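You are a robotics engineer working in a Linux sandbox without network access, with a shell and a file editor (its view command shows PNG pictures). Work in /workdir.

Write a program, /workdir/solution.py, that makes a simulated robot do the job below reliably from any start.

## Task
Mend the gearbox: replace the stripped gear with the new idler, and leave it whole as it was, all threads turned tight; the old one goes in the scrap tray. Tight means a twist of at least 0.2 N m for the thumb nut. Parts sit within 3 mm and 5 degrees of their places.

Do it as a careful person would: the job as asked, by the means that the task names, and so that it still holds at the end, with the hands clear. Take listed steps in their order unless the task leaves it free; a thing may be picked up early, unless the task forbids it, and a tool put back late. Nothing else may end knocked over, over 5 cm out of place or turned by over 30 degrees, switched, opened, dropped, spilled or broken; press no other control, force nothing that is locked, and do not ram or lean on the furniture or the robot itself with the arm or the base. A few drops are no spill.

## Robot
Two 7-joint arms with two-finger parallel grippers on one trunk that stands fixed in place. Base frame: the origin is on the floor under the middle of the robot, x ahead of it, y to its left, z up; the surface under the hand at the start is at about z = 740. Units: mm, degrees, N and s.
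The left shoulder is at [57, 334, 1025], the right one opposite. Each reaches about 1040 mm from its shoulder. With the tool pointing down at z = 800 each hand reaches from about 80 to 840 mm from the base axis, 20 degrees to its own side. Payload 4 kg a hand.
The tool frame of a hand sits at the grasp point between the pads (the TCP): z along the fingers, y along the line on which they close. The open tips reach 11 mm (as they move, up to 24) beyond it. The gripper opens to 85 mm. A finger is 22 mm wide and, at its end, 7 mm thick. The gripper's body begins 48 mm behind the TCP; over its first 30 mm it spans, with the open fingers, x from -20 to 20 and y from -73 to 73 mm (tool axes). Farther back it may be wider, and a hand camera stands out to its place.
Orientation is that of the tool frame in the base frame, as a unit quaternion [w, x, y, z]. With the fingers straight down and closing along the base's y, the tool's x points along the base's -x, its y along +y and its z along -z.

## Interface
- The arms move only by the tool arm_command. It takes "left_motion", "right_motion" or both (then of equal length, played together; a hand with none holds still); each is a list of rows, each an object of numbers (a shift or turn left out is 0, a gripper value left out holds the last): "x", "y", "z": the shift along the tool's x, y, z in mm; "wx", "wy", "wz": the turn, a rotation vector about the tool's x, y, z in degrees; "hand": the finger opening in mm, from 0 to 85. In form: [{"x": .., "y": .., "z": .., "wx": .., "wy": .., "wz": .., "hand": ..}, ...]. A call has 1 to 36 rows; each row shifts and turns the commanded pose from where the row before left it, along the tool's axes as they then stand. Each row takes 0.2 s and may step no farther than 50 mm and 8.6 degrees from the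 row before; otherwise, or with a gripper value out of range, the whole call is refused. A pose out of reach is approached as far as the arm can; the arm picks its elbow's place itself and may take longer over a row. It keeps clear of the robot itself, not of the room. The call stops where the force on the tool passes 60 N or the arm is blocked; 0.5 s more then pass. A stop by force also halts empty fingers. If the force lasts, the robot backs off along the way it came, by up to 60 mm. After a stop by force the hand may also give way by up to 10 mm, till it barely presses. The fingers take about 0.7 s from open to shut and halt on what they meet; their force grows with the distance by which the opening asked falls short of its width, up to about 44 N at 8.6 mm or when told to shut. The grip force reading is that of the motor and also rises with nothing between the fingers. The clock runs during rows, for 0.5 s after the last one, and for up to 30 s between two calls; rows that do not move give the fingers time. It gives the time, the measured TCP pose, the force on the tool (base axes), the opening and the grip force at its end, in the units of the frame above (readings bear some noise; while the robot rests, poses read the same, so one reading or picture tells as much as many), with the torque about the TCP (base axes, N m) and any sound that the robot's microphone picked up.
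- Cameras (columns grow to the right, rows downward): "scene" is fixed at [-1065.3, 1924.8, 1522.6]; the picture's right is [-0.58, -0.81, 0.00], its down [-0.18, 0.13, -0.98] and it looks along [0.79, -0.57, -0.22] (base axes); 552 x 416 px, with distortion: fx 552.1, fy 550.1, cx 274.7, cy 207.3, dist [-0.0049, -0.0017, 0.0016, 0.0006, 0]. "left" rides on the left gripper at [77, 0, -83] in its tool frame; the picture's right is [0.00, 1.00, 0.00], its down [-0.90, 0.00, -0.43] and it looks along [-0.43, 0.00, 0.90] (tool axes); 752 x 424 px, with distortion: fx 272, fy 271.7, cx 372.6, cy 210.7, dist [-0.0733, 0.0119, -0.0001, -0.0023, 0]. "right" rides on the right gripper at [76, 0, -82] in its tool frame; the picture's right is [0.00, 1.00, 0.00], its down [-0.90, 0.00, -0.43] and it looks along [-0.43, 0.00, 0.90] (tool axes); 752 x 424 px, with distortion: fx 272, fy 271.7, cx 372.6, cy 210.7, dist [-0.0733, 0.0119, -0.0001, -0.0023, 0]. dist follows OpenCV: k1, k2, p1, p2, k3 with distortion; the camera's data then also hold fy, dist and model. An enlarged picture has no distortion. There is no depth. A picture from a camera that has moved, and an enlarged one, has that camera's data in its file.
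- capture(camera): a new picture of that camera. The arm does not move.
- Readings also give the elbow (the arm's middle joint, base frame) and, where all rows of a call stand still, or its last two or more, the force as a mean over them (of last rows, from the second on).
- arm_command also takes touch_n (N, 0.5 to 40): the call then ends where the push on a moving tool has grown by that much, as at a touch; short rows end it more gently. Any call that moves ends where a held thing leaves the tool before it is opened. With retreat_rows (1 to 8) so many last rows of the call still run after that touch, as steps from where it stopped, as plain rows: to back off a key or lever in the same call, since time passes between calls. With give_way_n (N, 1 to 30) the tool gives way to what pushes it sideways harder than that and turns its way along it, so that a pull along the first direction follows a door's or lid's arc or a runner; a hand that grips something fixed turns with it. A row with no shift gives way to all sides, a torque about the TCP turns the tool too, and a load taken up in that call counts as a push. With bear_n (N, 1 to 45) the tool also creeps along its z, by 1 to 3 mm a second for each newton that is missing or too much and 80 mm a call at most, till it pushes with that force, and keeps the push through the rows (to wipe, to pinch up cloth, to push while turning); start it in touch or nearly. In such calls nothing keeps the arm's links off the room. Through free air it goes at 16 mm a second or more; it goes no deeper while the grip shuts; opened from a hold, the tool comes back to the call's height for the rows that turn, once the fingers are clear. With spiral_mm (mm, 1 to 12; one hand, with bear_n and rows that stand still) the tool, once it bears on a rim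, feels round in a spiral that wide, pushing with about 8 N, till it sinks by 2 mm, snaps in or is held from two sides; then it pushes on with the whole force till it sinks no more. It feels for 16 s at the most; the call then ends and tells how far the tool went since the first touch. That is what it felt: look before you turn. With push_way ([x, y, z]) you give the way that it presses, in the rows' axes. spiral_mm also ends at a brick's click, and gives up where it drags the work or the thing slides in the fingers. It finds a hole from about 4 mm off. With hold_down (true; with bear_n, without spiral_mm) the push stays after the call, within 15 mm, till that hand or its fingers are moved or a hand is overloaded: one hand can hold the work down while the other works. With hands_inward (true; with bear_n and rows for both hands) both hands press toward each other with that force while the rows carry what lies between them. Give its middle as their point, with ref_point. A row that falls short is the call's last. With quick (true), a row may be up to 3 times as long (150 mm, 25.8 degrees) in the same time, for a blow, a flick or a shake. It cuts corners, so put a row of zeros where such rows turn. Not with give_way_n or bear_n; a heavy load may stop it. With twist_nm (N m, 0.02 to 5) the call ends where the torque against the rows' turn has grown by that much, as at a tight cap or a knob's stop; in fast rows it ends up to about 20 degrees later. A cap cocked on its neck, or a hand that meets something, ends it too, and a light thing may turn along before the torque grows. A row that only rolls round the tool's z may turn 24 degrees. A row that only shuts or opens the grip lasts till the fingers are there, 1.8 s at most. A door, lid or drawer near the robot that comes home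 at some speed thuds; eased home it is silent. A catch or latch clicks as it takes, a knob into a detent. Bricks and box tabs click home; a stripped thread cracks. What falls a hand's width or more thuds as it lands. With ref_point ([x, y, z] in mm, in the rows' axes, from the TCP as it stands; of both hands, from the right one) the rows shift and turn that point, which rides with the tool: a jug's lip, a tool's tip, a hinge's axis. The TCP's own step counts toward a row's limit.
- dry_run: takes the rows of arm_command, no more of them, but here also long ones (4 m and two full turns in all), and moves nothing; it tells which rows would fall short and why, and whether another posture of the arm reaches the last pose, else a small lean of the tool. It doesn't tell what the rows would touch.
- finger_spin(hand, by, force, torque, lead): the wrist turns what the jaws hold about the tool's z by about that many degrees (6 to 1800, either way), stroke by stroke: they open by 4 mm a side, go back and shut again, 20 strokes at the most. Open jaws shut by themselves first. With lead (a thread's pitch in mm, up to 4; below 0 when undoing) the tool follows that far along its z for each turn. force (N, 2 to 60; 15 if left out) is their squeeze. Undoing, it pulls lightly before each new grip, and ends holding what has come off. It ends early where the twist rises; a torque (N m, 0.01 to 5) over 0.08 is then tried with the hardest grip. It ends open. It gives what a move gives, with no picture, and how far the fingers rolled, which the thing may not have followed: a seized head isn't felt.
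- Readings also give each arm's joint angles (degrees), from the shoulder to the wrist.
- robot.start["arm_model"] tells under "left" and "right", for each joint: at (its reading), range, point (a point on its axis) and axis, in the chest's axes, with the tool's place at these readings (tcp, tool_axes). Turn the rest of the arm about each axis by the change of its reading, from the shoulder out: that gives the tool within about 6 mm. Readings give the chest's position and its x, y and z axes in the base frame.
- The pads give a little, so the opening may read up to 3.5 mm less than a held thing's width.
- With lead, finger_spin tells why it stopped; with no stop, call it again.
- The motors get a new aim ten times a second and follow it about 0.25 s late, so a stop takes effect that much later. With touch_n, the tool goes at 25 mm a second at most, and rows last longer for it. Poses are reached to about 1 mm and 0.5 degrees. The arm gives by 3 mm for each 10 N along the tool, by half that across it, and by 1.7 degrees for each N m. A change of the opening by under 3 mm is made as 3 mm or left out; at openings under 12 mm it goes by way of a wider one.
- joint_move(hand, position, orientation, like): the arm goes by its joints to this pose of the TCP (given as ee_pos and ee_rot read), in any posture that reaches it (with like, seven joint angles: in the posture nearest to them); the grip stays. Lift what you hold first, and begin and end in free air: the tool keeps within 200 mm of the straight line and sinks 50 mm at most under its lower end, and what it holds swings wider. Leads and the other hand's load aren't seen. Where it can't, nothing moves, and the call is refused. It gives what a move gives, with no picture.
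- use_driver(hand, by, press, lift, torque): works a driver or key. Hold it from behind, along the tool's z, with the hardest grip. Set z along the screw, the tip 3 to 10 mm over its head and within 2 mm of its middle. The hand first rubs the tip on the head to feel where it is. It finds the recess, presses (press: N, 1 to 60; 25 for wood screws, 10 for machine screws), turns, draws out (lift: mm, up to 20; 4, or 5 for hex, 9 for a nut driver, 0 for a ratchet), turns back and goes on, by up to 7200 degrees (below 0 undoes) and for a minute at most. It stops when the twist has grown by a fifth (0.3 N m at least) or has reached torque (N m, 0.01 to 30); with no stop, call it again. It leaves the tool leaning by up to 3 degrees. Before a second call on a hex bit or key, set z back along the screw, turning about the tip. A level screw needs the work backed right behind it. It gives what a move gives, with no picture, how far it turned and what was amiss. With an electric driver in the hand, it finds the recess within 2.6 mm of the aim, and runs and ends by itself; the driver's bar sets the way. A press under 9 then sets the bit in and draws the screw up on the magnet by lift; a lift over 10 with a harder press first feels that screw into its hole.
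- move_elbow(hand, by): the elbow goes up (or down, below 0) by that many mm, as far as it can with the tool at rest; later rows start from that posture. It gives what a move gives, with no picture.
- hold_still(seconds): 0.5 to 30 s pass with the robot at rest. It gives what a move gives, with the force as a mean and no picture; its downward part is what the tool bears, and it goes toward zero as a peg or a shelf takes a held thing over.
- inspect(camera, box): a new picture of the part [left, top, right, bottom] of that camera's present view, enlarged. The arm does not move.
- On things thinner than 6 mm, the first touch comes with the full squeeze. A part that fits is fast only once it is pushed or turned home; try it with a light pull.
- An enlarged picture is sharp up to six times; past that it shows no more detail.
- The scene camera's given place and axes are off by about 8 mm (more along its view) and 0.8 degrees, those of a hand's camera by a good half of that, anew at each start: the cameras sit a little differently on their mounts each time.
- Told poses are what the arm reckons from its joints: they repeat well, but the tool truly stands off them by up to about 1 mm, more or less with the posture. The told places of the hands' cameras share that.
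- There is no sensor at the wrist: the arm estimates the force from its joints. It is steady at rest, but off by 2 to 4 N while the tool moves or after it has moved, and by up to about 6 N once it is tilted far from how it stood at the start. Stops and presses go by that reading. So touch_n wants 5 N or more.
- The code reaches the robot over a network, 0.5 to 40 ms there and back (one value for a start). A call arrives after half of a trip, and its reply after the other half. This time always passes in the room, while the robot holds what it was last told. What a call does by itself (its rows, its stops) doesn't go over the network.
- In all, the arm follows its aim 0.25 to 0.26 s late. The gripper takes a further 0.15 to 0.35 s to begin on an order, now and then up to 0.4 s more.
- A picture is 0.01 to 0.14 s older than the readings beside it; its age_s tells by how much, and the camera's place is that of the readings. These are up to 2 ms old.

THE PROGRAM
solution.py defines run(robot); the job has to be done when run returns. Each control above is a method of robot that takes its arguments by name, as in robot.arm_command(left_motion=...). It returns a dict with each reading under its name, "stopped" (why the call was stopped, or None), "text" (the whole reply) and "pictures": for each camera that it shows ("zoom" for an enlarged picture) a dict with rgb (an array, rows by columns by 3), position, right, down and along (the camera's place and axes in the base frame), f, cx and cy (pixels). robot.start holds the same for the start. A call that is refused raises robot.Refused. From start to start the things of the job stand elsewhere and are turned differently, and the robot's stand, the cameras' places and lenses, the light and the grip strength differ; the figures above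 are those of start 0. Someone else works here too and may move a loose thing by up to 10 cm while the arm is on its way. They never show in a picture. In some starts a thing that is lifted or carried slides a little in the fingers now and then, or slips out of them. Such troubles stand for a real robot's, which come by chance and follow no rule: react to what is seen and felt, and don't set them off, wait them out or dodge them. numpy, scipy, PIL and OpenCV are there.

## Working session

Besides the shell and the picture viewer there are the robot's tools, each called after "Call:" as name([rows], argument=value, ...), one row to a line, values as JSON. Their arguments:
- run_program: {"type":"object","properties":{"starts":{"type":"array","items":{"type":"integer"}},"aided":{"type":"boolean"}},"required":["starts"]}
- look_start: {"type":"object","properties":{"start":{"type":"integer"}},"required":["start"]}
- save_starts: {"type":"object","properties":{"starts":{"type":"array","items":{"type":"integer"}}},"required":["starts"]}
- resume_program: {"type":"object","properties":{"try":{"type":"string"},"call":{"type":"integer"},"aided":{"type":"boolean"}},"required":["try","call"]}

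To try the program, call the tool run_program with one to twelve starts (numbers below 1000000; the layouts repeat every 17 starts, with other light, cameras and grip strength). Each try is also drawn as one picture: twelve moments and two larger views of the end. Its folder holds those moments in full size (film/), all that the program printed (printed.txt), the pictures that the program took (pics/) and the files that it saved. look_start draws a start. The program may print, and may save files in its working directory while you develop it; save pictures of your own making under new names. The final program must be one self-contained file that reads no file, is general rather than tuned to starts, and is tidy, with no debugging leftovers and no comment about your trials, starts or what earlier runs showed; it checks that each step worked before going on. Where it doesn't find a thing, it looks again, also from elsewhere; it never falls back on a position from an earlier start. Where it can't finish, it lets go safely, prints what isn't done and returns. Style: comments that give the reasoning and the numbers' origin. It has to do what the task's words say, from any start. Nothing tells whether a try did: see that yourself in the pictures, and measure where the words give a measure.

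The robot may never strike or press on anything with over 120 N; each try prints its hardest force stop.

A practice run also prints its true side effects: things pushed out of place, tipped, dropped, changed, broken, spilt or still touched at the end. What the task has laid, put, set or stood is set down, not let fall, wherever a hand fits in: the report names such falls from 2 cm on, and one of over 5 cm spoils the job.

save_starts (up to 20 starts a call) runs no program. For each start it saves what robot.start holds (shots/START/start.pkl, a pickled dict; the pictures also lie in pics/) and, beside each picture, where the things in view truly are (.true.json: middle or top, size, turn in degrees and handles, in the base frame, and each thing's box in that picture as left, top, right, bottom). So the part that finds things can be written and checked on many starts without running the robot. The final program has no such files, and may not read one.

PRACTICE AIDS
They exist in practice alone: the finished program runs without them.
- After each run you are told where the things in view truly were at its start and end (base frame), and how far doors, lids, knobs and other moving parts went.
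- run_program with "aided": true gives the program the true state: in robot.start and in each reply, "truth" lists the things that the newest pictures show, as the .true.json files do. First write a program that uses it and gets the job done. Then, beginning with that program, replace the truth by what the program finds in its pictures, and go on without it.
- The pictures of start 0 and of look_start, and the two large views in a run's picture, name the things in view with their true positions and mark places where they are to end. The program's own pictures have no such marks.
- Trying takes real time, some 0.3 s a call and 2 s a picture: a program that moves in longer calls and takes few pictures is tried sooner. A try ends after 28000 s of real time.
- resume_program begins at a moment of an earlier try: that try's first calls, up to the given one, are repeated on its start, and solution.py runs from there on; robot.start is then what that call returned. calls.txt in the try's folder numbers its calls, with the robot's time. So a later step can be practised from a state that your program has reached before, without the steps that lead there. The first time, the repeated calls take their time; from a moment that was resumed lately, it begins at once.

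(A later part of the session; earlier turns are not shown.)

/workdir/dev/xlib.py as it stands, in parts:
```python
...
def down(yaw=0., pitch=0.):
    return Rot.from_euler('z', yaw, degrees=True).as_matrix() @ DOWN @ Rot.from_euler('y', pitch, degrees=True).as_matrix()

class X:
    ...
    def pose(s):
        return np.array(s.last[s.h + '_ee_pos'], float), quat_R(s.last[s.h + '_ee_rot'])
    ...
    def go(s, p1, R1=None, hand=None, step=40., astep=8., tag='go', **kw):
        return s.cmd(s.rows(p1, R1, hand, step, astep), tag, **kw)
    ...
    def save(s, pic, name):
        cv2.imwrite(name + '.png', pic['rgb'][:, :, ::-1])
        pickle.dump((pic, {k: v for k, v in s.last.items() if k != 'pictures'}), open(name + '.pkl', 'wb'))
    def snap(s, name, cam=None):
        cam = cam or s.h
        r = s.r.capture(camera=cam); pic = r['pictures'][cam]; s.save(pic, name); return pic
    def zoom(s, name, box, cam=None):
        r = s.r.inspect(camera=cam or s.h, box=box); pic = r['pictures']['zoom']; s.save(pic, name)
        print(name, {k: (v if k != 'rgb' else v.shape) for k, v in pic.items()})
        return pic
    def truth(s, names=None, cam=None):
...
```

Call:
run_program(starts=[0,1], aided=true)

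```text
start 0: the program ran to its end; ended at 122 s after 65 calls; force stops 0; side effects: steer nut a is still touched; picture: runs/006_start0/film.png
truly, at the start (base frame, mm): output gear middle [630.0, 28.0, 778.0], turned -90.0 degrees; idler middle [675.0, 267.0, 751.0], turned 72.0 degrees; gearbox cover middle [630.0, 65.0, 799.0], turned -90.0 degrees; thumb nut middle [630.0, 149.0, 805.0], turned -90.0 degrees; thumb nut middle [630.0, -19.0, 805.0], turned -90.0 degrees; stripped gear middle [630.0, 78.0, 778.0], turned -83.0 degrees; steer scrap top [640.0, -155.0, 744.0], turned -90.0 degrees; scrap tray middle [640.0, -155.0, 752.0], turned -90.0 degrees; drive shoe middle [570.0, 435.0, 759.0], turned -90.0 degrees; sampler barrel middle [655.0, 405.0, 780.0], turned -90.0 degrees; leaflet middle [898.0, -7.0, 873.0], turned -75.0 degrees
truly, at the end (base frame, mm): output gear middle [630.0, 28.0, 778.0], turned -90.0 degrees; idler middle [675.0, 267.0, 751.0], turned 72.0 degrees; gearbox cover middle [630.0, 65.0, 799.0], turned -90.0 degrees; thumb nut middle [630.0, 149.0, 814.0], turned 126.0 degrees; thumb nut middle [630.0, -19.0, 805.0], turned -90.0 degrees; stripped gear middle [630.0, 78.0, 778.0], turned -83.0 degrees; steer scrap top [640.0, -155.0, 744.0], turned -90.0 degrees; sampler barrel middle [655.0, 405.0, 780.0], turned -90.0 degrees; drive shoe middle [570.0, 435.0, 759.0], turned -90.0 degrees; leaflet middle [898.0, -7.0, 873.0], turned -75.0 degrees; scrap tray middle [640.0, -155.0, 752.0], turned -90.0 degrees
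[42.8, 60.1, 57.2, 69.9, -48.6, 74.4, -72.3] [335.0, 87.1, 1230.2]
open: t=97.4 p=[630.1 148.3 831.4] yaw=-95.9 z=[-0.001  0.007 -1.   ] F=[-0.9, -1.1, 1.1] T=[0.08, -0.09, -0.22] w=34.0 g=0.0 J7=-72.0  
back: t=101.7 p=[630.6 148.4 832.2] yaw=-0.1 z=[ 0.     0.002 -1.   ] F=[0.3, -1.1, 0.2] T=[0.05, -0.03, -0.24] w=34.0 g=0.1 J7=131.5  
    [-6.3, 63.7, -59.1, 67.3, 52.8, 75.5, 131.5] [431.9, 380.0, 1216.0]
shut: t=102.9 p=[630.6 148.6 832. ] yaw=-0.1 z=[ 0.     0.002 -1.   ] F=[-0.1, -0.7, 0.4] T=[-0.11, 0.02, -0.14] w=26.0 g=43.6 J7=131.5  
undo: t=107.2 p=[630.2 148.2 832.6] yaw=-96.0 z=[ 0.     0.003 -1.   ] F=[-0.5, -0.1, 0.4] T=[0.03, 0.11, -0.06] w=26.0 g=43.6 J7=-69.0  
    [44.8, 62.6, 63.9, 70.2, -54.4, 77.7, -69.0] [333.0, 70.8, 1213.9]
pull: t=108.6 p=[630.2 148.2 832.6] yaw=-96.0 z=[-0.001  0.001 -1.   ] F=[0.9, -0.7, -7.0] T=[0.13, 0.07, -0.03] w=26.0 g=43.5 J7=-69.0  
    T thumb nut [630.0, 149.0, 811.0] -138.0 0 [801.0, 820.0]
    T thumb nut [630.0, -19.0, 805.0] -90.0 0 [795.0, 814.0]
unpull: t=109.6 p=[630.2 148.2 832.6] yaw=-96.0 z=[-0.001  0.001 -1.   ] F=[-1.1, -0.4, -1.2] T=[0.14, 0.11, -0.03] w=26.0 g=44.1 J7=-69.0  
open: t=110.8 p=[630.2 148.1 832.8] yaw=-96.0 z=[ 0.     0.003 -1.   ] F=[0.3, -0.4, 1.1] T=[0.12, 0.13, -0.04] w=34.8 g=0.0 J7=-69.0  
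back: t=115.0 p=[630.3 148.8 833.3] yaw=0.0 z=[-0.002  0.004 -1.   ] F=[0.9, 0.3, -0.7] T=[0.06, 0.32, 0.05] w=34.8 g=0.2 J7=130.5  
    [-6.9, 64.9, -61.9, 67.0, 55.1, 77.1, 130.5] [435.0, 383.9, 1208.8]
shut: t=116.4 p=[630.3 148.6 832.9] yaw=0.0 z=[-0.002  0.002 -1.   ] F=[1.2, -0.6, -1.1] T=[0.01, 0.32, 0.03] w=26.0 g=43.9 J7=130.5  
undo: t=120.6 p=[629.8 148.5 834.2] yaw=-95.9 z=[ 0.001  0.001 -1.   ] F=[-0.4, 0.4, -0.1] T=[-0.3, -0.06, -0.07] w=26.0 g=43.7 J7=-69.6  
    [44.3, 61.8, 62.5, 70.2, -53.2, 77.1, -69.6] [333.0, 74.9, 1218.8]
pull: t=122.0 p=[629.6 148.5 836.3] yaw=-96.1 z=[ 0.     0.003 -1.   ] F=[-0.5, 0.3, 0.2] T=[-0.16, -0.03, -0.07] w=26.0 g=43.5 J7=-69.6  
    T thumb nut [630.0, 149.0, 814.0] 126.0 0 [805.0, 824.0]
    T thumb nut [630.0, -19.0, 805.0] -90.0 0 [795.0, 814.0]
    T thumb nut [630.0, 149.0, 814.0] 126.0 0 [805.0, 824.0]
    T thumb nut [630.0, -19.0, 805.0] -90.0 0 [795.0, 814.0]
n2z {'position': array([637.2, 224.1, 919.5]), 'right': array([ 0.994, -0.107, -0.001]), 'down': array([-0.097, -0.897,  0.43 ]), 'along': array([-0.047, -0.428, -0.903]), 'f': 861.4, 'cx': 367.1, 'cy': 33.9, 'age_s': 0.04, 'rgb': (421, 752, 3)}
real 106.33967232704163

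start 1: the program ran to its end; ended at 111 s after 58 calls; force stops 0; side effects: steer nut a is still touched; picture: runs/006_start1/film.png
truly, at the start (base frame, mm): output gear middle [630.0, -72.0, 778.0], turned -90.0 degrees; idler middle [724.0, 110.0, 751.0], turned -145.0 degrees; gearbox cover middle [630.0, -35.0, 799.0], turned -90.0 degrees; thumb nut middle [630.0, 49.0, 805.0], turned -90.0 degrees; thumb nut middle [630.0, -119.0, 805.0], turned -90.0 degrees; stripped gear middle [630.0, -22.0, 778.0], turned -83.0 degrees; steer scrap top [640.0, -255.0, 744.0], turned -90.0 degrees; scrap tray middle [640.0, -255.0, 752.0], turned -90.0 degrees; drive shoe middle [570.0, 335.0, 759.0], turned -90.0 degrees; sampler barrel middle [655.0, 305.0, 780.0], turned -90.0 degrees
truly, at the end (base frame, mm): output gear middle [630.0, -72.0, 778.0], turned -90.0 degrees; idler middle [724.0, 110.0, 751.0], turned -145.0 degrees; gearbox cover middle [630.0, -35.0, 799.0], turned -90.0 degrees; thumb nut middle [630.0, 49.0, 811.0], turned -136.0 degrees; thumb nut middle [630.0, -119.0, 805.0], turned -90.0 degrees; stripped gear middle [630.0, -22.0, 778.0], turned -83.0 degrees; steer scrap top [640.0, -255.0, 744.0], turned -90.0 degrees; sampler barrel middle [655.0, 305.0, 780.0], turned -90.0 degrees; drive shoe middle [570.0, 335.0, 759.0], turned -90.0 degrees; leaflet middle [921.0, -68.0, 873.0], turned -85.0 degrees; scrap tray middle [640.0, -255.0, 752.0], turned -90.0 degrees
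 ] F=[-0.5, 0.0, -1.1] T=[0.16, -0.21, -0.14] w=34.8 g=0.0 J7=127.4  
    [5.6, 67.5, -59.7, 56.9, 54.0, 79.3, 127.4] [446.0, 301.0, 1190.9]
shut: t=82.3 p=[629.3  49.4 828.8] yaw=-0.2 z=[-0.002 -0.006 -1.   ] F=[-0.4, -0.9, -0.8] T=[0.31, -0.27, -0.05] w=26.1 g=48.1 J7=127.4  
undo: t=86.7 p=[629.4  50.1 828.8] yaw=-95.7 z=[ 0.004 -0.002 -1.   ] F=[0.3, 2.5, -1.3] T=[0.17, -0.37, 0.11] w=26.1 g=48.0 J7=-85.2  
    [47.0, 62.8, 54.2, 59.9, -47.8, 77.0, -85.2] [323.0, 60.2, 1212.0]
open: t=87.8 p=[628.9  48.9 830.9] yaw=-96.2 z=[ 0.003 -0.003 -1.   ] F=[-1.4, 1.4, 0.9] T=[-0.13, -0.34, 0.22] w=34.8 g=0.0 J7=-85.0  
back: t=92.3 p=[629.8  49.3 830.6] yaw=-0.1 z=[-0.   -0.01 -1.  ] F=[0.5, -0.6, 0.4] T=[0.22, -0.2, -0.15] w=34.8 g=0.0 J7=127.5  
    [5.6, 67.4, -59.5, 56.7, 53.7, 79.3, 127.5] [445.0, 301.2, 1191.8]
shut: t=93.6 p=[629.9  49.7 830.4] yaw=-0.0 z=[-0.002 -0.008 -1.   ] F=[0.5, -0.6, 1.0] T=[0.31, -0.26, -0.13] w=26.1 g=48.1 J7=127.4  
undo: t=98.0 p=[629.5  49.6 830.8] yaw=-96.0 z=[-0.002 -0.004 -1.   ] F=[1.8, -1.0, -0.9] T=[0.24, 0.2, 0.15] w=26.1 g=47.7 J7=-85.0  
    [46.8, 62.9, 54.5, 59.4, -48.0, 77.8, -85.0] [324.0, 60.9, 1212.1]
open: t=99.2 p=[629.6  49.4 831.3] yaw=-96.2 z=[-0.002 -0.004 -1.   ] F=[0.1, -0.2, 2.0] T=[0.06, -0.07, 0.14] w=33.6 g=0.1 J7=-85.0  
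back: t=103.6 p=[630.   49.7 830.9] yaw=-0.3 z=[-0.    -0.008 -1.   ] F=[-0.9, 0.7, 0.3] T=[0.2, -0.26, 0.19] w=33.6 g=0.1 J7=127.7  
    [5.6, 67.3, -59.3, 56.7, 53.6, 79.3, 127.7] [444.9, 299.8, 1191.8]
shut: t=104.8 p=[629.4  49.5 830.8] yaw=-0.2 z=[-0.    -0.006 -1.   ] F=[-1.3, 2.2, 0.3] T=[0.27, -0.32, 0.29] w=26.1 g=47.7 J7=127.6  
undo: t=109.2 p=[629.4  50.  831.3] yaw=-95.8 z=[ 0.001 -0.004 -1.   ] F=[2.6, 3.5, 1.9] T=[0.36, 0.14, -0.01] w=26.1 g=47.8 J7=-84.8  
    [46.9, 62.8, 54.8, 59.7, -48.4, 77.7, -84.8] [322.8, 60.0, 1212.1]
pull: t=110.5 p=[629.4  49.9 831.3] yaw=-95.8 z=[ 0.003 -0.006 -1.   ] F=[4.2, 2.6, -2.8] T=[0.35, 0.06, 0.0] w=26.1 g=47.7 J7=-84.9  
    T thumb nut [630.0, 49.0, 811.0] -136.0 0 [801.0, 820.0]
    T thumb nut [630.0, -119.0, 805.0] -90.0 0 [795.0, 814.0]
    T thumb nut [630.0, 49.0, 811.0] -136.0 0 [801.0, 820.0]
    T thumb nut [630.0, -119.0, 805.0] -90.0 0 [795.0, 814.0]
n2z {'position': array([636.2, 126.1, 914.5]), 'right': array([ 0.995, -0.101,  0.002]), 'down': array([-0.091, -0.895,  0.436]), 'along': array([-0.043, -0.434, -0.9  ]), 'f': 861.4, 'cx': 367.1, 'cy': 33.9, 'age_s': 0.025, 'rgb': (421, 752, 3)}
real 97.27752089500427
```

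```bash
cd /workdir; ls runs; cut -c1-200 runs/006*/printed.txt | head -80
```

```text
002_start0
003_start0
004_start0
005_start0
006_start0
006_start1
go: t=2.8 p=[ 379.5 -449.8 1050.2] yaw=0.1 z=[ 0.002  0.    -1.   ] F=[-1.3, 1.0, -0.1] T=[-0.14, 0.12, -0.11] w=85.1 g=0.0 J7=175.5  
go: t=5.1 p=[629.4 149.9 859.6] yaw=-0.0 z=[ 0.    -0.004 -1.   ] F=[-0.4, 0.0, -0.1] T=[-0.1, 0.0, -0.01] w=40.5 g=0.1 J7=137.4  
zero: t=5.8 p=[630.3 149.8 860. ] yaw=0.0 z=[ 0.002 -0.006 -1.   ] F=[-0.3, -0.4, -0.4] T=[-0.09, 0.11, -0.2] w=40.5 g=0.0 J7=137.4  
zero: t=6.6 p=[630.3 149.9 860. ] yaw=0.0 z=[ 0.002 -0.006 -1.   ] F=[-0.5, -0.3, -0.5] T=[-0.1, 0.1, -0.2] w=40.5 g=0.1 J7=137.4  
zero: t=7.3 p=[630.3 149.8 860.1] yaw=0.0 z=[ 0.002 -0.006 -1.   ] F=[-0.4, -0.3, -0.3] T=[-0.1, 0.1, -0.19] w=40.5 g=0.2 J7=137.4  
x+.3: t=8.1 p=[630.3 149.8 860.1] yaw=0.0 z=[ 0.002 -0.006 -1.   ] F=[-0.3, -0.3, -0.5] T=[-0.08, 0.13, -0.2] w=40.5 g=0.1 J7=137.4  
x+.3: t=8.8 p=[629.8 150.5 860.1] yaw=0.0 z=[ 0.002 -0.006 -1.   ] F=[-1.0, -0.6, -0.5] T=[0.06, -0.15, -0.15] w=40.5 g=0.1 J7=137.4  
x+.3: t=9.6 p=[629.7 150.4 860. ] yaw=0.0 z=[ 0.002 -0.006 -1.   ] F=[-1.0, -0.6, -0.5] T=[0.07, -0.14, -0.16] w=40.5 g=0.1 J7=137.4  
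x+.3: t=10.3 p=[629.  149.4 859.8] yaw=0.0 z=[ 0.002 -0.006 -1.   ] F=[-1.3, -0.2, -0.3] T=[0.17, -0.15, -0.12] w=40.5 g=0.0 J7=137.2  
y+.3: t=11.1 p=[629.1 149.6 859.9] yaw=0.0 z=[ 0.002 -0.006 -1.   ] F=[-1.4, -0.2, -0.2] T=[0.16, -0.17, -0.12] w=40.5 g=0.0 J7=137.2  
y+.3: t=11.8 p=[628.7 151.  860.1] yaw=0.0 z=[ 0.002 -0.006 -1.   ] F=[-1.7, -0.3, 0.4] T=[-0.04, -0.27, -0.19] w=40.5 g=0.2 J7=137.3  
y+.3: t=12.6 p=[628.6 150.9 860.2] yaw=0.0 z=[ 0.002 -0.006 -1.   ] F=[-1.6, -0.3, 0.4] T=[-0.03, -0.27, -0.18] w=40.5 g=0.1 J7=137.3  
y+.3: t=13.3 p=[628.6 150.8 860.1] yaw=0.0 z=[ 0.002 -0.006 -1.   ] F=[-1.6, -0.3, 0.4] T=[-0.02, -0.26, -0.18] w=40.5 g=0.1 J7=137.3  
z+10: t=14.1 p=[628.3 151.5 850.1] yaw=0.0 z=[ 0.002 -0.006 -1.   ] F=[-0.2, -0.5, 0.9] T=[0.03, -0.06, -0.14] w=40.5 g=0.0 J7=136.9  
z-10: t=14.8 p=[629.2 151.4 861.2] yaw=0.0 z=[ 0.004 -0.006 -1.   ] F=[-1.0, -0.1, 0.1] T=[0.01, -0.02, -0.15] w=40.5 g=0.1 J7=137.5  
z+10: t=15.6 p=[628.5 151.2 850.7] yaw=0.0 z=[ 0.002 -0.006 -1.   ] F=[-0.8, -1.1, -0.2] T=[0.15, 0.08, -0.16] w=40.5 g=0.0 J7=137.0  
z-10: t=16.3 p=[629.1 150.9 859.8] yaw=0.0 z=[ 0.002 -0.006 -1.   ] F=[0.5, -0.8, -0.2] T=[0.05, 0.03, -0.06] w=40.5 g=0.1 J7=137.4  
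z+10: t=17.1 p=[628.7 151.1 850.3] yaw=0.0 z=[ 0.002 -0.006 -1.   ] F=[0.1, -1.2, -0.1] T=[0.17, 0.18, 0.0] w=40.5 g=0.1 J7=137.1  
z-10: t=17.9 p=[628.7 151.1 860.9] yaw=0.0 z=[ 0.002 -0.006 -1.   ] F=[-0.9, -1.2, 0.4] T=[0.14, -0.13, -0.1] w=40.5 g=0.1 J7=137.5  
z+10 00: t=19.0 p=[628.3 151.3 850.2] yaw=0.0 z=[ 0.002 -0.006 -1.   ] F=[0.5, -0.9, -0.2] T=[0.11, 0.09, -0.09] w=40.5 g=0.1 J7=137.1  
z-10 00: t=20.1 p=[628.9 151.3 860.7] yaw=0.0 z=[ 0.002 -0.006 -1.   ] F=[0.0, -0.5, 0.1] T=[0.03, 0.13, -0.19] w=40.5 g=0.0 J7=137.6  
z+2x5: t=21.7 p=[628.9 150.8 850.1] yaw=0.0 z=[ 0.002 -0.006 -1.   ] F=[-0.7, -0.8, 0.2] T=[0.05, -0.09, -0.11] w=40.5 g=0.1 J7=137.2  
z-2x5: t=23.2 p=[628.8 151.5 860.3] yaw=0.0 z=[ 0.002 -0.006 -1.   ] F=[0.5, -0.3, -0.6] T=[0.01, 0.26, -0.24] w=40.5 g=0.2 J7=137.6  
go: t=24.6 p=[629.8 148.7 823.2] yaw=0.0 z=[-0.002  0.006 -1.   ] F=[0.2, -0.6, 0.3] T=[0.02, 0.06, -0.01] w=40.5 g=0.2 J7=135.7  
shut: t=25.9 p=[629.8 148.7 823.5] yaw=-0.0 z=[ 0.     0.006 -1.   ] F=[1.1, -1.8, 0.8] T=[0.01, 0.14, -0.16] w=26.0 g=43.2 J7=135.7  
undo: t=30.3 p=[630.  148.7 824.3] yaw=-95.8 z=[ 0.     0.003 -1.   ] F=[-0.6, 0.2, -1.7] T=[0.03, -0.12, 0.07] w=26.0 g=44.3 J7=-69.1  
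    [44.5, 62.8, 62.8, 70.6, -54.2, 76.5, -69.1] [335.1, 72.0, 1212.0]
open: t=31.4 p=[630.  148.7 825.3] yaw=-95.8 z=[ 0.     0.003 -1.   ] F=[-0.5, -0.3, 1.0] T=[0.09, -0.08, -0.12] w=34.4 g=0.0 J7=-69.2  
back: t=35.8 p=[630.7 149.3 824.4] yaw=-0.0 z=[ 0.     0.006 -1.   ] F=[-0.3, -0.1, 0.2] T=[-0.08, 0.06, -0.18] w=34.4 g=0.1 J7=132.1  
    [-5.7, 63.2, -56.4, 67.7, 51.1, 73.6, 132.1] [431.0, 375.0, 1219.0]
shut: t=36.9 p=[630.1 148.7 825.2] yaw=-0.0 z=[ 0.     0.004 -1.   ] F=[-0.2, -0.9, -0.1] T=[-0.13, -0.01, -0.11] w=25.6 g=43.5 J7=132.1  
undo: t=41.2 p=[630.  148.5 825.9] yaw=-95.7 z=[ 0.     0.003 -1.   ] F=[-0.5, -0.4, -1.5] T=[-0.01, 0.19, -0.03] w=25.6 g=43.6 J7=-71.2  
    [43.1, 60.8, 58.1, 70.5, -50.1, 74.2, -71.2] [335.9, 83.0, 1224.9]
open: t=42.4 p=[630.1 148.5 826.1] yaw=-95.8 z=[ 0.     0.003 -1.   ] F=[-0.1, -1.1, -0.8] T=[0.05, 0.11, -0.07] w=34.4 g=0.1 J7=-71.3  
back: t=46.7 p=[629.9 148.6 826.7] yaw=-0.2 z=[ 0.     0.008 -1.   ] F=[0.1, -1.2, -0.1] T=[0.22, 0.08, -0.02] w=34.4 g=0.1 J7=130.1  
    [-6.9, 65.2, -61.6, 67.6, 55.6, 76.4, 130.1] [436.0, 383.9, 1205.9]
shut: t=48.1 p=[630.  148.5 826.5] yaw=-0.1 z=[ 0.     0.008 -1.   ] F=[0.3, -2.6, 0.1] T=[0.23, 0.05, 0.04] w=26.0 g=43.8 J7=130.1  
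undo: t=52.4 p=[630.2 148.7 827.1] yaw=-96.0 z=[ 0.     0.006 -1.   ] F=[-0.5, 0.3, 0.6] T=[0.08, 0.16, -0.04] w=26.0 g=43.7 J7=-70.3  
    [43.7, 61.3, 59.8, 70.5, -51.4, 75.1, -70.3] [334.9, 78.9, 1222.0]
open: t=53.6 p=[630.2 148.6 827.2] yaw=-96.0 z=[ 0.     0.003 -1.   ] F=[-0.1, -0.9, 0.3] T=[0.17, 0.14, -0.09] w=34.4 g=0.1 J7=-70.4  
back: t=57.9 p=[630.1 148.9 827.6] yaw=-0.0 z=[ 0.002  0.004 -1.   ] F=[-0.8, -0.3, 0.0] T=[-0.02, -0.08, -0.13] w=34.4 g=0.0 J7=129.6  
    [-7.3, 65.6, -62.7, 67.7, 56.4, 76.8, 129.6] [436.9, 387.0, 1204.0]
shut: t=59.1 p=[629.9 148.5 827.2] yaw=-0.0 z=[ 0.002  0.004 -1.   ] F=[0.2, -0.8, -0.1] T=[-0.09, -0.07, -0.07] w=26.0 g=43.3 J7=129.6  
undo: t=63.4 p=[630.  148.4 827.9] yaw=-96.0 z=[-0.001  0.004 -1.   ] F=[-1.5, 0.6, -1.3] T=[-0.02, -0.23, -0.14] w=26.0 g=43.6 J7=-69.7  
    [44.0, 62.0, 61.5, 70.3, -52.8, 76.2, -69.7] [335.0, 76.0, 1217.0]
open: t=64.5 p=[630.1 148.4 828. ] yaw=-96.0 z=[-0.001  0.004 -1.   ] F=[-0.7, -0.3, -0.9] T=[-0.02, -0.14, -0.16] w=34.4 g=0.1 J7=-69.7  
back: t=68.9 p=[630.3 149.3 828.7] yaw=-0.1 z=[ 0.     0.004 -1.   ] F=[0.3, 0.7, 0.9] T=[-0.24, 0.02, -0.15] w=34.4 g=0.1 J7=131.8  
    [-6.1, 63.4, -57.9, 67.6, 52.1, 74.5, 131.8] [430.9, 377.9, 1217.9]
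shut: t=70.0 p=[630.1 148.8 828.6] yaw=-0.1 z=[ 0.     0.002 -1.   ] F=[0.4, 0.5, 1.0] T=[-0.17, 0.13, -0.11] w=25.6 g=43.9 J7=131.8  
undo: t=74.4 p=[630.  148.6 829.1] yaw=-95.9 z=[-0.001  0.01  -1.   ] F=[-0.4, 0.8, 0.7] T=[-0.08, -0.04, -0.01] w=25.6 g=44.1 J7=-70.7  
    [43.7, 61.4, 60.1, 70.1, -51.3, 75.6, -70.7] [334.9, 79.1, 1220.8]
open: t=75.3 p=[630.  148.3 829.3] yaw=-95.9 z=[-0.001  0.007 -1.   ] F=[-0.1, 0.1, 0.8] T=[-0.1, -0.05, -0.03] w=34.8 g=0.0 J7=-70.7  
back: t=79.7 p=[629.8 149.  830. ] yaw=-0.2 z=[ 0.002  0.008 -1.   ] F=[-0.3, 0.0, 0.5] T=[0.01, 0.01, -0.15] w=34.8 g=0.1 J7=130.4  
    [-6.7, 64.5, -60.8, 67.7, 54.7, 76.1, 130.4] [434.0, 383.1, 1210.9]
shut: t=80.8 p=[630.4 148.6 829.6] yaw=-0.1 z=[ 0.002  0.008 -1.   ] F=[-0.2, -0.3, 0.6] T=[0.08, 0.19, -0.06] w=26.0 g=43.7 J7=130.5  
undo: t=85.2 p=[630.  148.1 830.1] yaw=-95.8 z=[-0.001  0.001 -1.   ] F=[-2.1, -0.5, -0.9] T=[-0.3, 0.23, -0.28] w=26.0 g=43.5 J7=-71.1  
    [43.2, 60.7, 58.7, 70.1, -50.3, 75.0, -71.1] [334.9, 83.0, 1225.7]
open: t=86.3 p=[630.1 148.4 830.5] yaw=-95.8 z=[-0.001  0.001 -1.   ] F=[1.0, 0.8, -0.9] T=[-0.16, 0.21, -0.16] w=34.8 g=0.1 J7=-71.2  
back: t=90.8 p=[630.2 148.7 830.9] yaw=0.0 z=[-0.002  0.008 -1.   ] F=[-0.6, -1.1, 2.0] T=[0.28, 0.06, -0.08] w=34.8 g=0.0 J7=129.3  
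    [-7.3, 66.0, -64.2, 67.1, 57.5, 78.3, 129.3] [438.0, 387.8, 1200.8]
shut: t=92.0 p=[630.1 148.6 830.7] yaw=0.0 z=[-0.002  0.008 -1.   ] F=[-0.6, -1.0, 1.9] T=[0.26, 0.03, -0.08] w=26.0 g=44.2 J7=129.3  
undo: t=96.2 p=[630.1 148.3 831.3] yaw=-95.6 z=[-0.002  0.009 -1.   ] F=[-1.0, -0.7, 0.1] T=[-0.02, -0.05, -0.28] w=25.6 g=43.7 J7=-72.3  
    [42.8, 60.1, 57.2, 69.9, -48.6, 74.4, -72.3] [335.0, 87.1, 1230.2]
open: t=97.4 p=[630.1 148.3 831.4] yaw=-95.9 z=[-0.001  0.007 -1.   ] F=[-0.9, -1.1, 1.1] T=[0.08, -0.09, -0.22] w=34.0 g=0.0 J7=-72.0  
back: t=101.7 p=[630.6 148.4 832.2] yaw=-0.1 z=[ 0.     0.002 -1.   ] F=[0.3, -1.1, 0.2] T=[0.05, -0.03, -0.24] w=34.0 g=0.1 J7=131.5  
    [-6.3, 63.7, -59.1, 67.3, 52.8, 75.5, 131.5] [431.9, 380.0, 1216.0]
shut: t=102.9 p=[630.6 148.6 832. ] yaw=-0.1 z=[ 0.     0.002 -1.   ] F=[-0.1, -0.7, 0.4] T=[-0.11, 0.02, -0.14] w=26.0 g=43.6 J7=131.5  
undo: t=107.2 p=[630.2 148.2 832.6] yaw=-96.0 z=[ 0.     0.003 -1.   ] F=[-0.5, -0.1, 0.4] T=[0.03, 0.11, -0.06] w=26.0 g=43.6 J7=-69.0  
    [44.8, 62.6, 63.9, 70.2, -54.4, 77.7, -69.0] [333.0, 70.8, 1213.9]
pull: t=108.6 p=[630.2 148.2 832.6] yaw=-96.0 z=[-0.001  0.001 -1.   ] F=[0.9, -0.7, -7.0] T=[0.13, 0.07, -0.03] w=26.0 g=43.5 J7=-69.0  
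    T thumb nut [630.0, 149.0, 811.0] -138.0 0 [801.0, 820.0]
    T thumb nut [630.0, -19.0, 805.0] -90.0 0 [795.0, 814.0]
unpull: t=109.6 p=[630.2 148.2 832.6] yaw=-96.0 z=[-0.001  0.001 -1.   ] F=[-1.1, -0.4, -1.2] T=[0.14, 0.11, -0.03] w=26.0 g=44.1 J7=-69.0  
open: t=110.8 p=[630.2 148.1 832.8] yaw=-96.0 z=[ 0.     0.003 -1.   ] F=[0.3, -0.4, 1.1] T=[0.12, 0.13, -0.04] w=34.8 g=0.0 J7=-69.0  
back: t=115.0 p=[630.3 148.8 833.3] yaw=0.0 z=[-0.002  0.004 -1.   ] F=[0.9, 0.3, -0.7] T=[0.06, 0.32, 0.05] w=34.8 g=0.2 J7=130.5  
    [-6.9, 64.9, -61.9, 67.0, 55.1, 77.1, 130.5] [435.0, 383.9, 1208.8]
shut: t=116.4 p=[630.3 148.6 832.9] yaw=0.0 z=[-0.002  0.002 -1.   ] F=[1.2, -0.6, -1.1] T=[0.01, 0.32, 0.03] w=26.0 g=43.9 J7=130.5  
undo: t=120.6 p=[629.8 148.5 834.2] yaw=-95.9 z=[ 0.001  0.001 -1.   ] F=[-0.4, 0.4, -0.1] T=[-0.3, -0.06, -0.07] w=26.0 g=43.7 J7=-69.6  
    [44.3, 61.8, 62.5, 70.2, -53.2, 77.1, -69.6] [333.0, 74.9, 1218.8]
pull: t=122.0 p=[629.6 148.5 836.3] yaw=-96.1 z=[ 0.     0.003 -1.   ] F=[-0.5, 0.3, 0.2] T=[-0.16, -0.03, -0.07] w=26.0 g=43.5 J7=-69.6  
```

```bash
cd /workdir && tail -5 runs/006_start0/calls.txt && cat >> dev/xlib.py <<'EOF'

class C(X):
    """tracks the commanded pose"""
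    def __init__(s, robot, hand):
        super().__init__(robot, hand); s.sync(); s.quiet = False
    def sync(s):
        s.cp, s.cR = X.pose(s)
    def rows(s, p1, R1=None, hand=None, step=40., astep=8.):
        keep = s.pose; s.pose = lambda: (s.cp, s.cR)
        out = X.rows(s, p1, R1, hand, step, astep); s.pose = keep
        return out
    def cmd(s, rows, tag='cmd', **kw):
        for i in range(0, len(rows), 36):
            s.last = s.r.arm_command(**{s.h + '_motion': rows[i:i + 36]}, **kw)
        for r in rows:
            s.cp = s.cp + s.cR @ np.array([r.get(k, 0) for k in 'xyz'], float)
            s.cR = s.cR @ Rot.from_rotvec([r.get(k, 0) for k in ('wx', 'wy', 'wz')], degrees=True).as_matrix()
        if s.last['stopped'] or 'bear_n' in kw or 'short' in s.last['text']: s.sync()
        if not s.quiet: s.show(tag)
        return s.last
    def call(s, name, **kw):
        X.call(s, name, **kw); s.sync(); return s.last
    def show(s, tag):
        l = s.last; h = s.h
        p, R = X.pose(s)
        yaw = np.degrees(np.arctan2(-R[1, 0], -R[0, 0]))
        extra = [x[:110] for x in l['text'].split('\n') if not x.startswith(('left_', 'right_', 'chest', 'time', 'left joints', 'right joints'))]
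        print(f"{tag}: {l['time']:.0f}s p={p} yaw={yaw:.1f} F={l[h+'_wrist_force']} Tz={l[h+'_wrist_torque'][2]} w={l[h+'_grip_width']} {extra or ''}")

def undo(x, sgn):
    """sgn: +1 left, -1 right"""
    x.quiet = True
    total = 0
    if sgn < 0: x.cmd([dict(wz=24)] * 11)
    for k in range(12):
        x.cmd([dict(hand=0)], 'shut')
        x.cmd([dict(wz=-24, z=-24 / 360)] * 11, 'undo')
        total += 264
        if total > 1900:
            z0 = X.pose(x)[0][2]
            x.cmd([dict(z=-2)] * 2 + [{}] * 2, 'pull'); x.show('pull %d' % total)
            if X.pose(x)[0][2] - z0 > 2: break
            x.cmd([dict(z=2)] * 2, 'unpull')
        x.cmd([dict(hand=34)], 'open')
        x.cmd([dict(wz=24)] * 11, 'back')
    x.quiet = False
EOF
cat > dev/e6.py <<'EOF'
def run(robot):
    x = C(robot, 'left')
    x.go(x.cp + [0, 0, 25], step=10)
    x.cmd([dict(wz=24)] * 11)
    x.go([550, 230, 860], down(0), step=30)
    x.go([550, 230, 778], down(0), step=30)
    x.go([550, 230, 758], down(0), step=2, touch_n=6)
    x.cmd([dict(hand=45)])
    x.go([550, 230, 850], down(0))
    x.go([400, 450, 1050], down(0))
    y = C(robot, 'right'); y.last = x.last; y.sync()
    y.go([630, -19, 900], down(0), hand=40)
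    y.go([630, -19, 824], down(0), step=10)
    undo(y, -1)
    y.go(y.cp + [0, 0, 25], step=10)
    y.go([550, -100, 860], down(0), step=30)
    y.go([550, -100, 778], down(0), step=30)
    y.go([550, -100, 758], down(0), step=2, touch_n=6)
    y.cmd([dict(hand=45)])
    y.go([550, -100, 850], down(0))
    y.truth(['nut'])
    y.go([400, -450, 1050], down(0))
    x.last = y.last
    x.go([630, 78, 880], down(0), hand=40)
    x.snap('c0')
    x.zoom('c0z', [250, 130, 500, 270])
    x.go([630, 78, 821], down(0), step=10)
    x.cmd([dict(hand=0)])
    x.snap('c1')
    x.go([630, 78, 836], down(0), step=3)
    x.truth(['cover', 'gear'])
    x.go([630, 78, 860], down(0), step=10)
    x.snap('c2')
    x.truth(['cover', 'gear'])
    x.go([540, 78, 860], down(0), step=20)
    x.go([540, 78, 780], down(0), step=20)
    x.go([540, 78, 760], down(0), step=2, touch_n=6)
    x.cmd([dict(hand=45)])
    x.go([540, 78, 880], down(0), step=20)
    x.truth(['cover', 'gear'])
    x.snap('c3')
    x.go([630, 78, 850], down(0), hand=85)
    x.snap('g0')
    x.zoom('g0z', [270, 170, 470, 290])
    x.go([680, 78, 840], down(0, 10), hand=85)
    x.snap('g1')
    x.zoom('g1z', [240, 60, 480, 230])
    x.go([630, 78, 850], down(0), hand=85)
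EOF
cat dev/xlib.py dev/e6.py > solution.py
```

```text
61 120.6 s arm_command
62 122.0 s arm_command
63 122.0 s capture
64 122.1 s capture
65 122.1 s inspect
```

Call:
resume_program(try="006_start0", call=62, aided=true)

```text
start 0: the program ran to its end; ended at 288 s after 81 calls; force stops 0; side effects: none; picture: runs/007_start0/film.png
truly, at the start (base frame, mm): output gear middle [630.0, 28.0, 778.0], turned -90.0 degrees; idler middle [675.0, 267.0, 751.0], turned 72.0 degrees; gearbox cover middle [630.0, 65.0, 799.0], turned -90.0 degrees; thumb nut middle [630.0, 149.0, 805.0], turned -90.0 degrees; thumb nut middle [630.0, -19.0, 805.0], turned -90.0 degrees; stripped gear middle [630.0, 78.0, 778.0], turned -83.0 degrees; steer scrap top [640.0, -155.0, 744.0], turned -90.0 degrees; scrap tray middle [640.0, -155.0, 752.0], turned -90.0 degrees; drive shoe middle [570.0, 435.0, 759.0], turned -90.0 degrees; sampler barrel middle [655.0, 405.0, 780.0], turned -90.0 degrees; leaflet middle [898.0, -7.0, 873.0], turned -75.0 degrees
truly, at the end (base frame, mm): output gear middle [630.0, 28.0, 778.0], turned -90.0 degrees; idler middle [675.0, 267.0, 751.0], turned 72.0 degrees; gearbox cover middle [540.0, 65.0, 749.0], turned -90.0 degrees; thumb nut middle [550.0, 230.0, 749.0], turned -137.0 degrees; thumb nut middle [550.0, -100.0, 749.0], turned 126.0 degrees; stripped gear middle [630.0, 78.0, 778.0], turned -83.0 degrees; steer scrap top [640.0, -155.0, 744.0], turned -90.0 degrees; scrap tray middle [640.0, -155.0, 752.0], turned -90.0 degrees; leaflet middle [898.0, -7.0, 873.0], turned -75.0 degrees; sampler barrel middle [655.0, 405.0, 780.0], turned -90.0 degrees; drive shoe middle [570.0, 435.0, 759.0],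 turned -90.0 degrees
 [740.0, 759.0]
go: 262s p=[ 400.8 -449.5 1050. ] yaw=0.3 F=[-0.4, 0.0, -2.5] Tz=-0.08 w=44.8 
go: 266s p=[631.2  79.  880.1] yaw=0.1 F=[0.0, 0.8, 1.1] Tz=-0.06 w=39.5 
c0z {'position': array([555.3,  78.4, 963.3]), 'right': array([-0.   ,  1.   , -0.004]), 'down': array([0.903, 0.002, 0.429]), 'along': array([ 0.429, -0.004, -0.903]), 'f': 797.5, 'cx': 367.0, 'cy': 242.6, 'age_s': 0.035, 'rgb': (421, 752, 3)}
go: 269s p=[631.7  78.7 821.4] yaw=0.1 F=[-1.1, 0.0, 0.3] Tz=0.19 w=39.5 
cmd: 270s p=[631.6  78.5 821.2] yaw=0.1 F=[-1.0, 0.0, 0.6] Tz=0.18 w=22.0 
go: 272s p=[631.3  78.6 836.3] yaw=0.1 F=[-0.9, 0.0, -0.5] Tz=-0.06 w=22.0 
    T output gear [630.0, 28.0, 778.0] -90.0 0 [767.0, 790.0]
    T gearbox cover [630.0, 65.0, 815.0] -90.0 0 [805.0, 824.0]
    T stripped gear [630.0, 78.0, 778.0] -83.0 0 [767.0, 790.0]
go: 274s p=[631.2  78.2 859.1] yaw=0.1 F=[-0.5, -0.1, -0.4] Tz=0.05 w=22.0 
    T output gear [630.0, 28.0, 778.0] -90.0 0 [767.0, 790.0]
    T gearbox cover [629.0, 65.0, 838.0] -90.0 0 [828.0, 847.0]
    T stripped gear [630.0, 78.0, 778.0] -83.0 0 [767.0, 790.0]
go: 276s p=[540.9  78.7 859.6] yaw=0.1 F=[-0.7, -0.6, -0.4] Tz=-0.14 w=22.0 
go: 278s p=[540.7  77.9 779.5] yaw=0.1 F=[-1.7, -0.6, -0.2] Tz=-0.15 w=22.0 
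go: 280s p=[540.8  77.3 770.6] yaw=0.1 F=[-0.3, -1.1, 0.3] Tz=-0.12 w=22.0 ['stopped in row 8 (left hand): the force on the tool changed by as much as was asked; the commanded pose now li']
cmd: 281s p=[541.6  78.3 770.6] yaw=0.1 F=[-0.3, -1.1, 0.2] Tz=-0.12 w=44.8 
go: 283s p=[540.   79.  880.1] yaw=0.1 F=[0.0, 0.4, 0.6] Tz=-0.1 w=44.8 
    T output gear [630.0, 28.0, 778.0] -90.0 0 [767.0, 790.0]
    T gearbox cover [540.0, 65.0, 749.0] -90.0 0 [740.0, 758.0]
    T stripped gear [630.0, 78.0, 778.0] -83.0 0 [767.0, 790.0]
go: 284s p=[630.2  78.8 849. ] yaw=-0.0 F=[-1.0, -0.8, 0.2] Tz=0.06 w=84.7 
g0z {'position': array([554.2,  78. , 932.7]), 'right': array([ 0.001,  1.   , -0.004]), 'down': array([0.905, 0.001, 0.426]), 'along': array([ 0.426, -0.004, -0.905]), 'f': 937.2, 'cx': 384.0, 'cy': 142.3, 'age_s': 0.038, 'rgb': (421, 752, 3)}
go: 286s p=[679.1  78.3 839.6] yaw=-0.0 F=[-0.6, -1.1, 0.4] Tz=-0.01 w=84.7 
g1z {'position': array([618.8,  78.1, 934.5]), 'right': array([ 0.001,  1.   , -0.005]), 'down': array([ 0.964, -0.   ,  0.267]), 'along': array([ 0.267, -0.005, -0.964]), 'f': 649.5, 'cx': 406.4, 'cy': 373.6, 'age_s': 0.032, 'rgb': (421, 752, 3)}
go: 288s p=[629.7  78.8 850. ] yaw=0.1 F=[-0.1, 0.0, 0.4] Tz=-0.06 w=84.7
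```

```bash
cd /workdir; grep pull runs/007_start0/printed.txt; tail -2 runs/007_start0/calls.txt; cat > dev/mont.py <<'EOF'
import sys
from PIL import Image
out=sys.argv[1]; files=sys.argv[2:]
ims=[Image.open(f).convert('RGB') for f in files]
w=max(i.width for i in ims); h=max(i.height for i in ims)
n=2 if len(ims)>1 else 1
im=Image.new('RGB',(w*n,h*((len(ims)+n-1)//n)))
for k,i in enumerate(ims): im.paste(i,(w*(k%n),h*(k//n)))
im.save(out)
EOF
cd runs/007_start0; python3 ../../dev/mont.py /tmp/a.png c1.png c2.png c3.png g0.png g0z.png g1z.png
```

```text
pull 2112: 237s p=[630.6 -19.5 832.7] yaw=0.1 F=[0.9, -1.2, -10.8] Tz=-0.1 w=26.0 
pull 2376: 251s p=[630.4 -18.9 837.3] yaw=-0.2 F=[-0.1, -1.3, -2.8] Tz=-0.23 w=25.6 
142 286.2 s inspect
143 287.9 s arm_command
```

View /tmp/a.png

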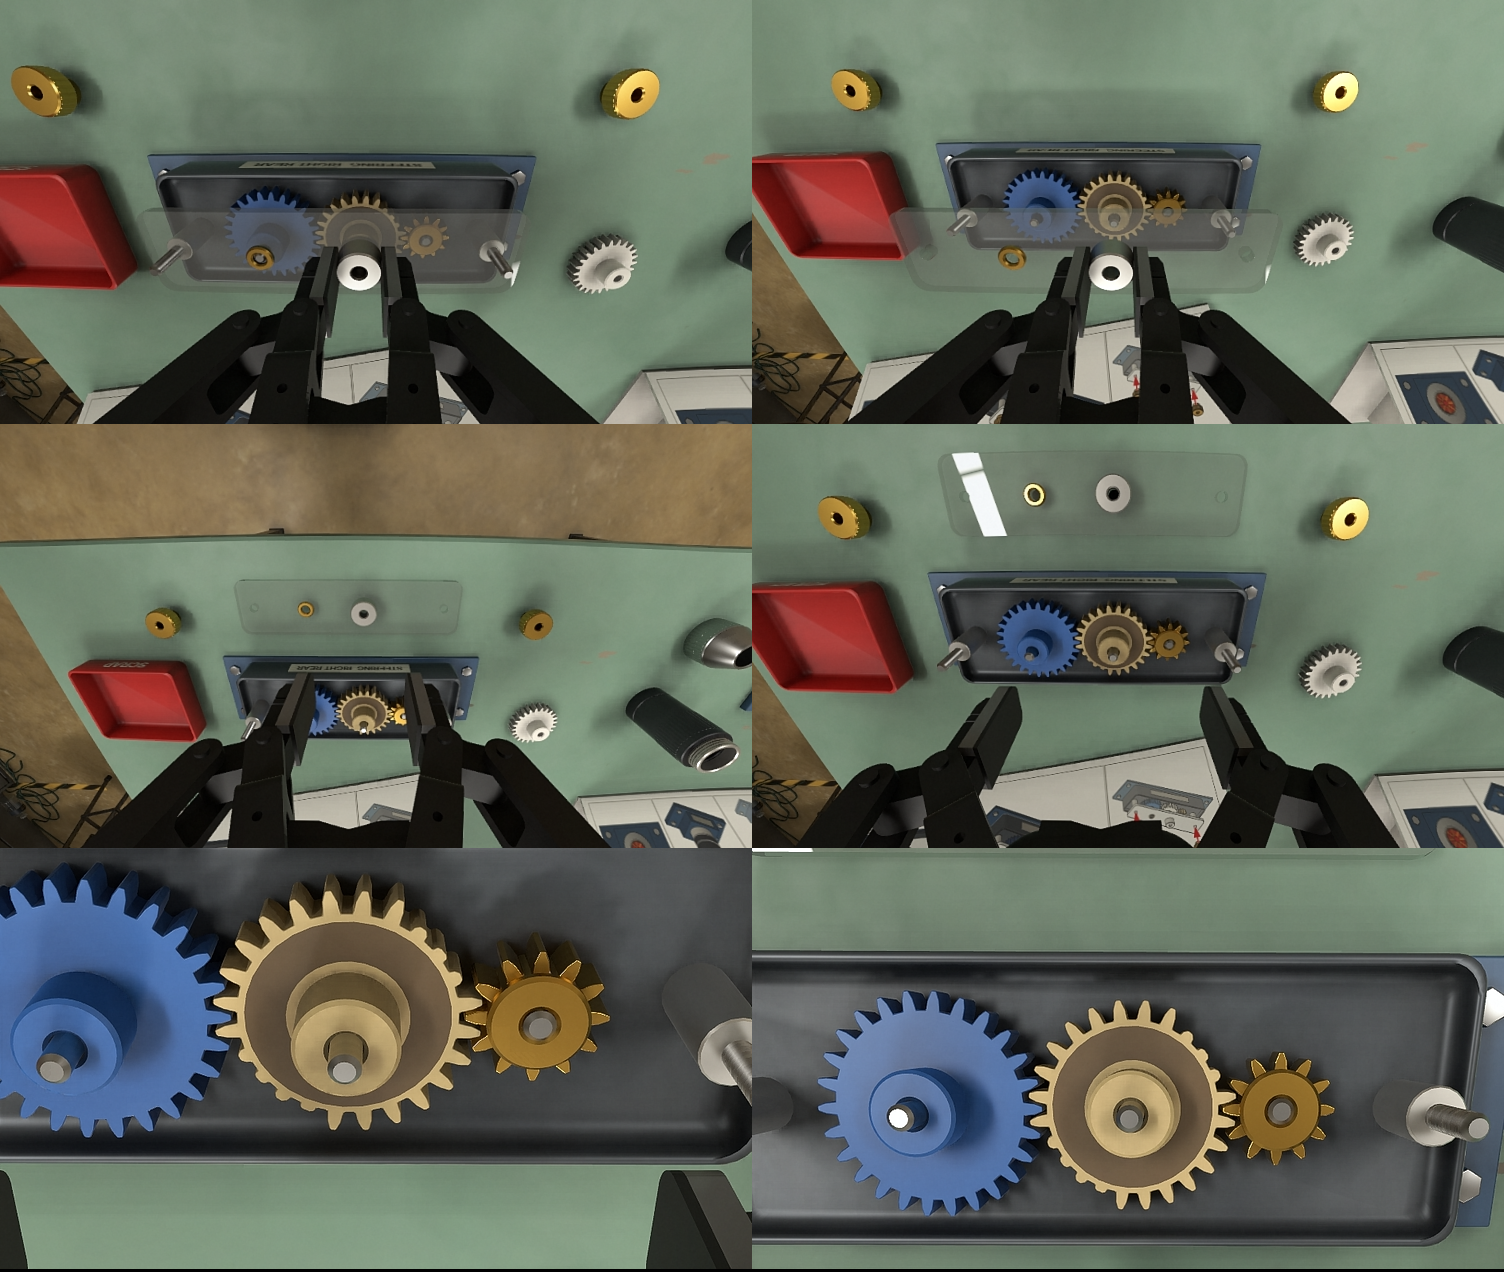

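```bash
cd /workdir && cat > dev/e7.py <<'EOF'
def run(robot):
    x = C(robot, 'left')
    G = np.array([630, 78.4, 0])
    x.go(G + [0, 0, 830], down(0), hand=36)
    x.go(G + [0, 0, 803], down(0), step=8)
    x.cmd([dict(hand=0)])
    x.zoom('s0', [280, 180, 460, 330])
    x.go(G + [0, 0, 850], down(0), step=4)
    x.zoom('s1', [280, 180, 460, 330])
    x.go([590, -40, 850], down(0), step=30)
    x.go([550, -40, 850], down(0), step=30)
    x.go([630, 78, 850], down(0), step=30)
    x.go([630, 78, 850], down(0), step=30)
    x.go([545, 290, 850], down(0), step=30)
    x.go([545, 290, 785], down(0), step=30)
    x.go([545, 290, 765], down(0), step=2, touch_n=6)
    x.cmd([dict(hand=40)])
    x.go([545, 290, 850], down(0), step=30)
    x.go([680, 78, 840], down(0, 10), hand=85)
    x.zoom('g2z', [240, 60, 480, 230])
    x.go([675, 267, 820], down(0), hand=36)
    x.zoom('i0', [280, 120, 460, 270])
    x.go([675, 267, 776], down(0), step=8)
    x.cmd([dict(hand=0)])
    x.go([675, 267, 850], down(0), step=20)
    x.zoom('i1', [280, 180, 460, 330])
    x.truth(['idler'])
    # idler yaw 72 -> needs 82.5 mod 15; try half a tooth off first
    for yaw in (3.0, 10.5):
        x.go(G + [0, 0, 850], down(yaw), step=30)
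        x.go(G + [0, 0, 838], down(yaw), step=6)
        x.zoom('i2', [280, 160, 460, 310])
        x.go(G + [0, 0, 798], down(yaw), step=2, touch_n=8)
        x.zoom('i3_%d' % yaw, [240, 160, 500, 330])
        x.truth(['idler', 'output'])
        if X.pose(x)[0][2] < 805: break
        x.go(G + [0, 0, 850], down(yaw), step=6)
    x.cmd([dict(hand=40)])
    x.go(G + [0, 0, 850], down(0), step=10)
    x.go([680, 78, 840], down(0, 10), hand=85)
    x.zoom('g3z', [240, 60, 480, 230])
    x.go([630, 78, 850], down(0), hand=40)
    x.truth(['idler', 'output'])
EOF
sed -i "s/        print(name, {k: (v if k != 'rgb' else v.shape) for k, v in pic.items()})//" dev/xlib.py
cat dev/xlib.py dev/e7.py > solution.py
```

```text
(no output)
```

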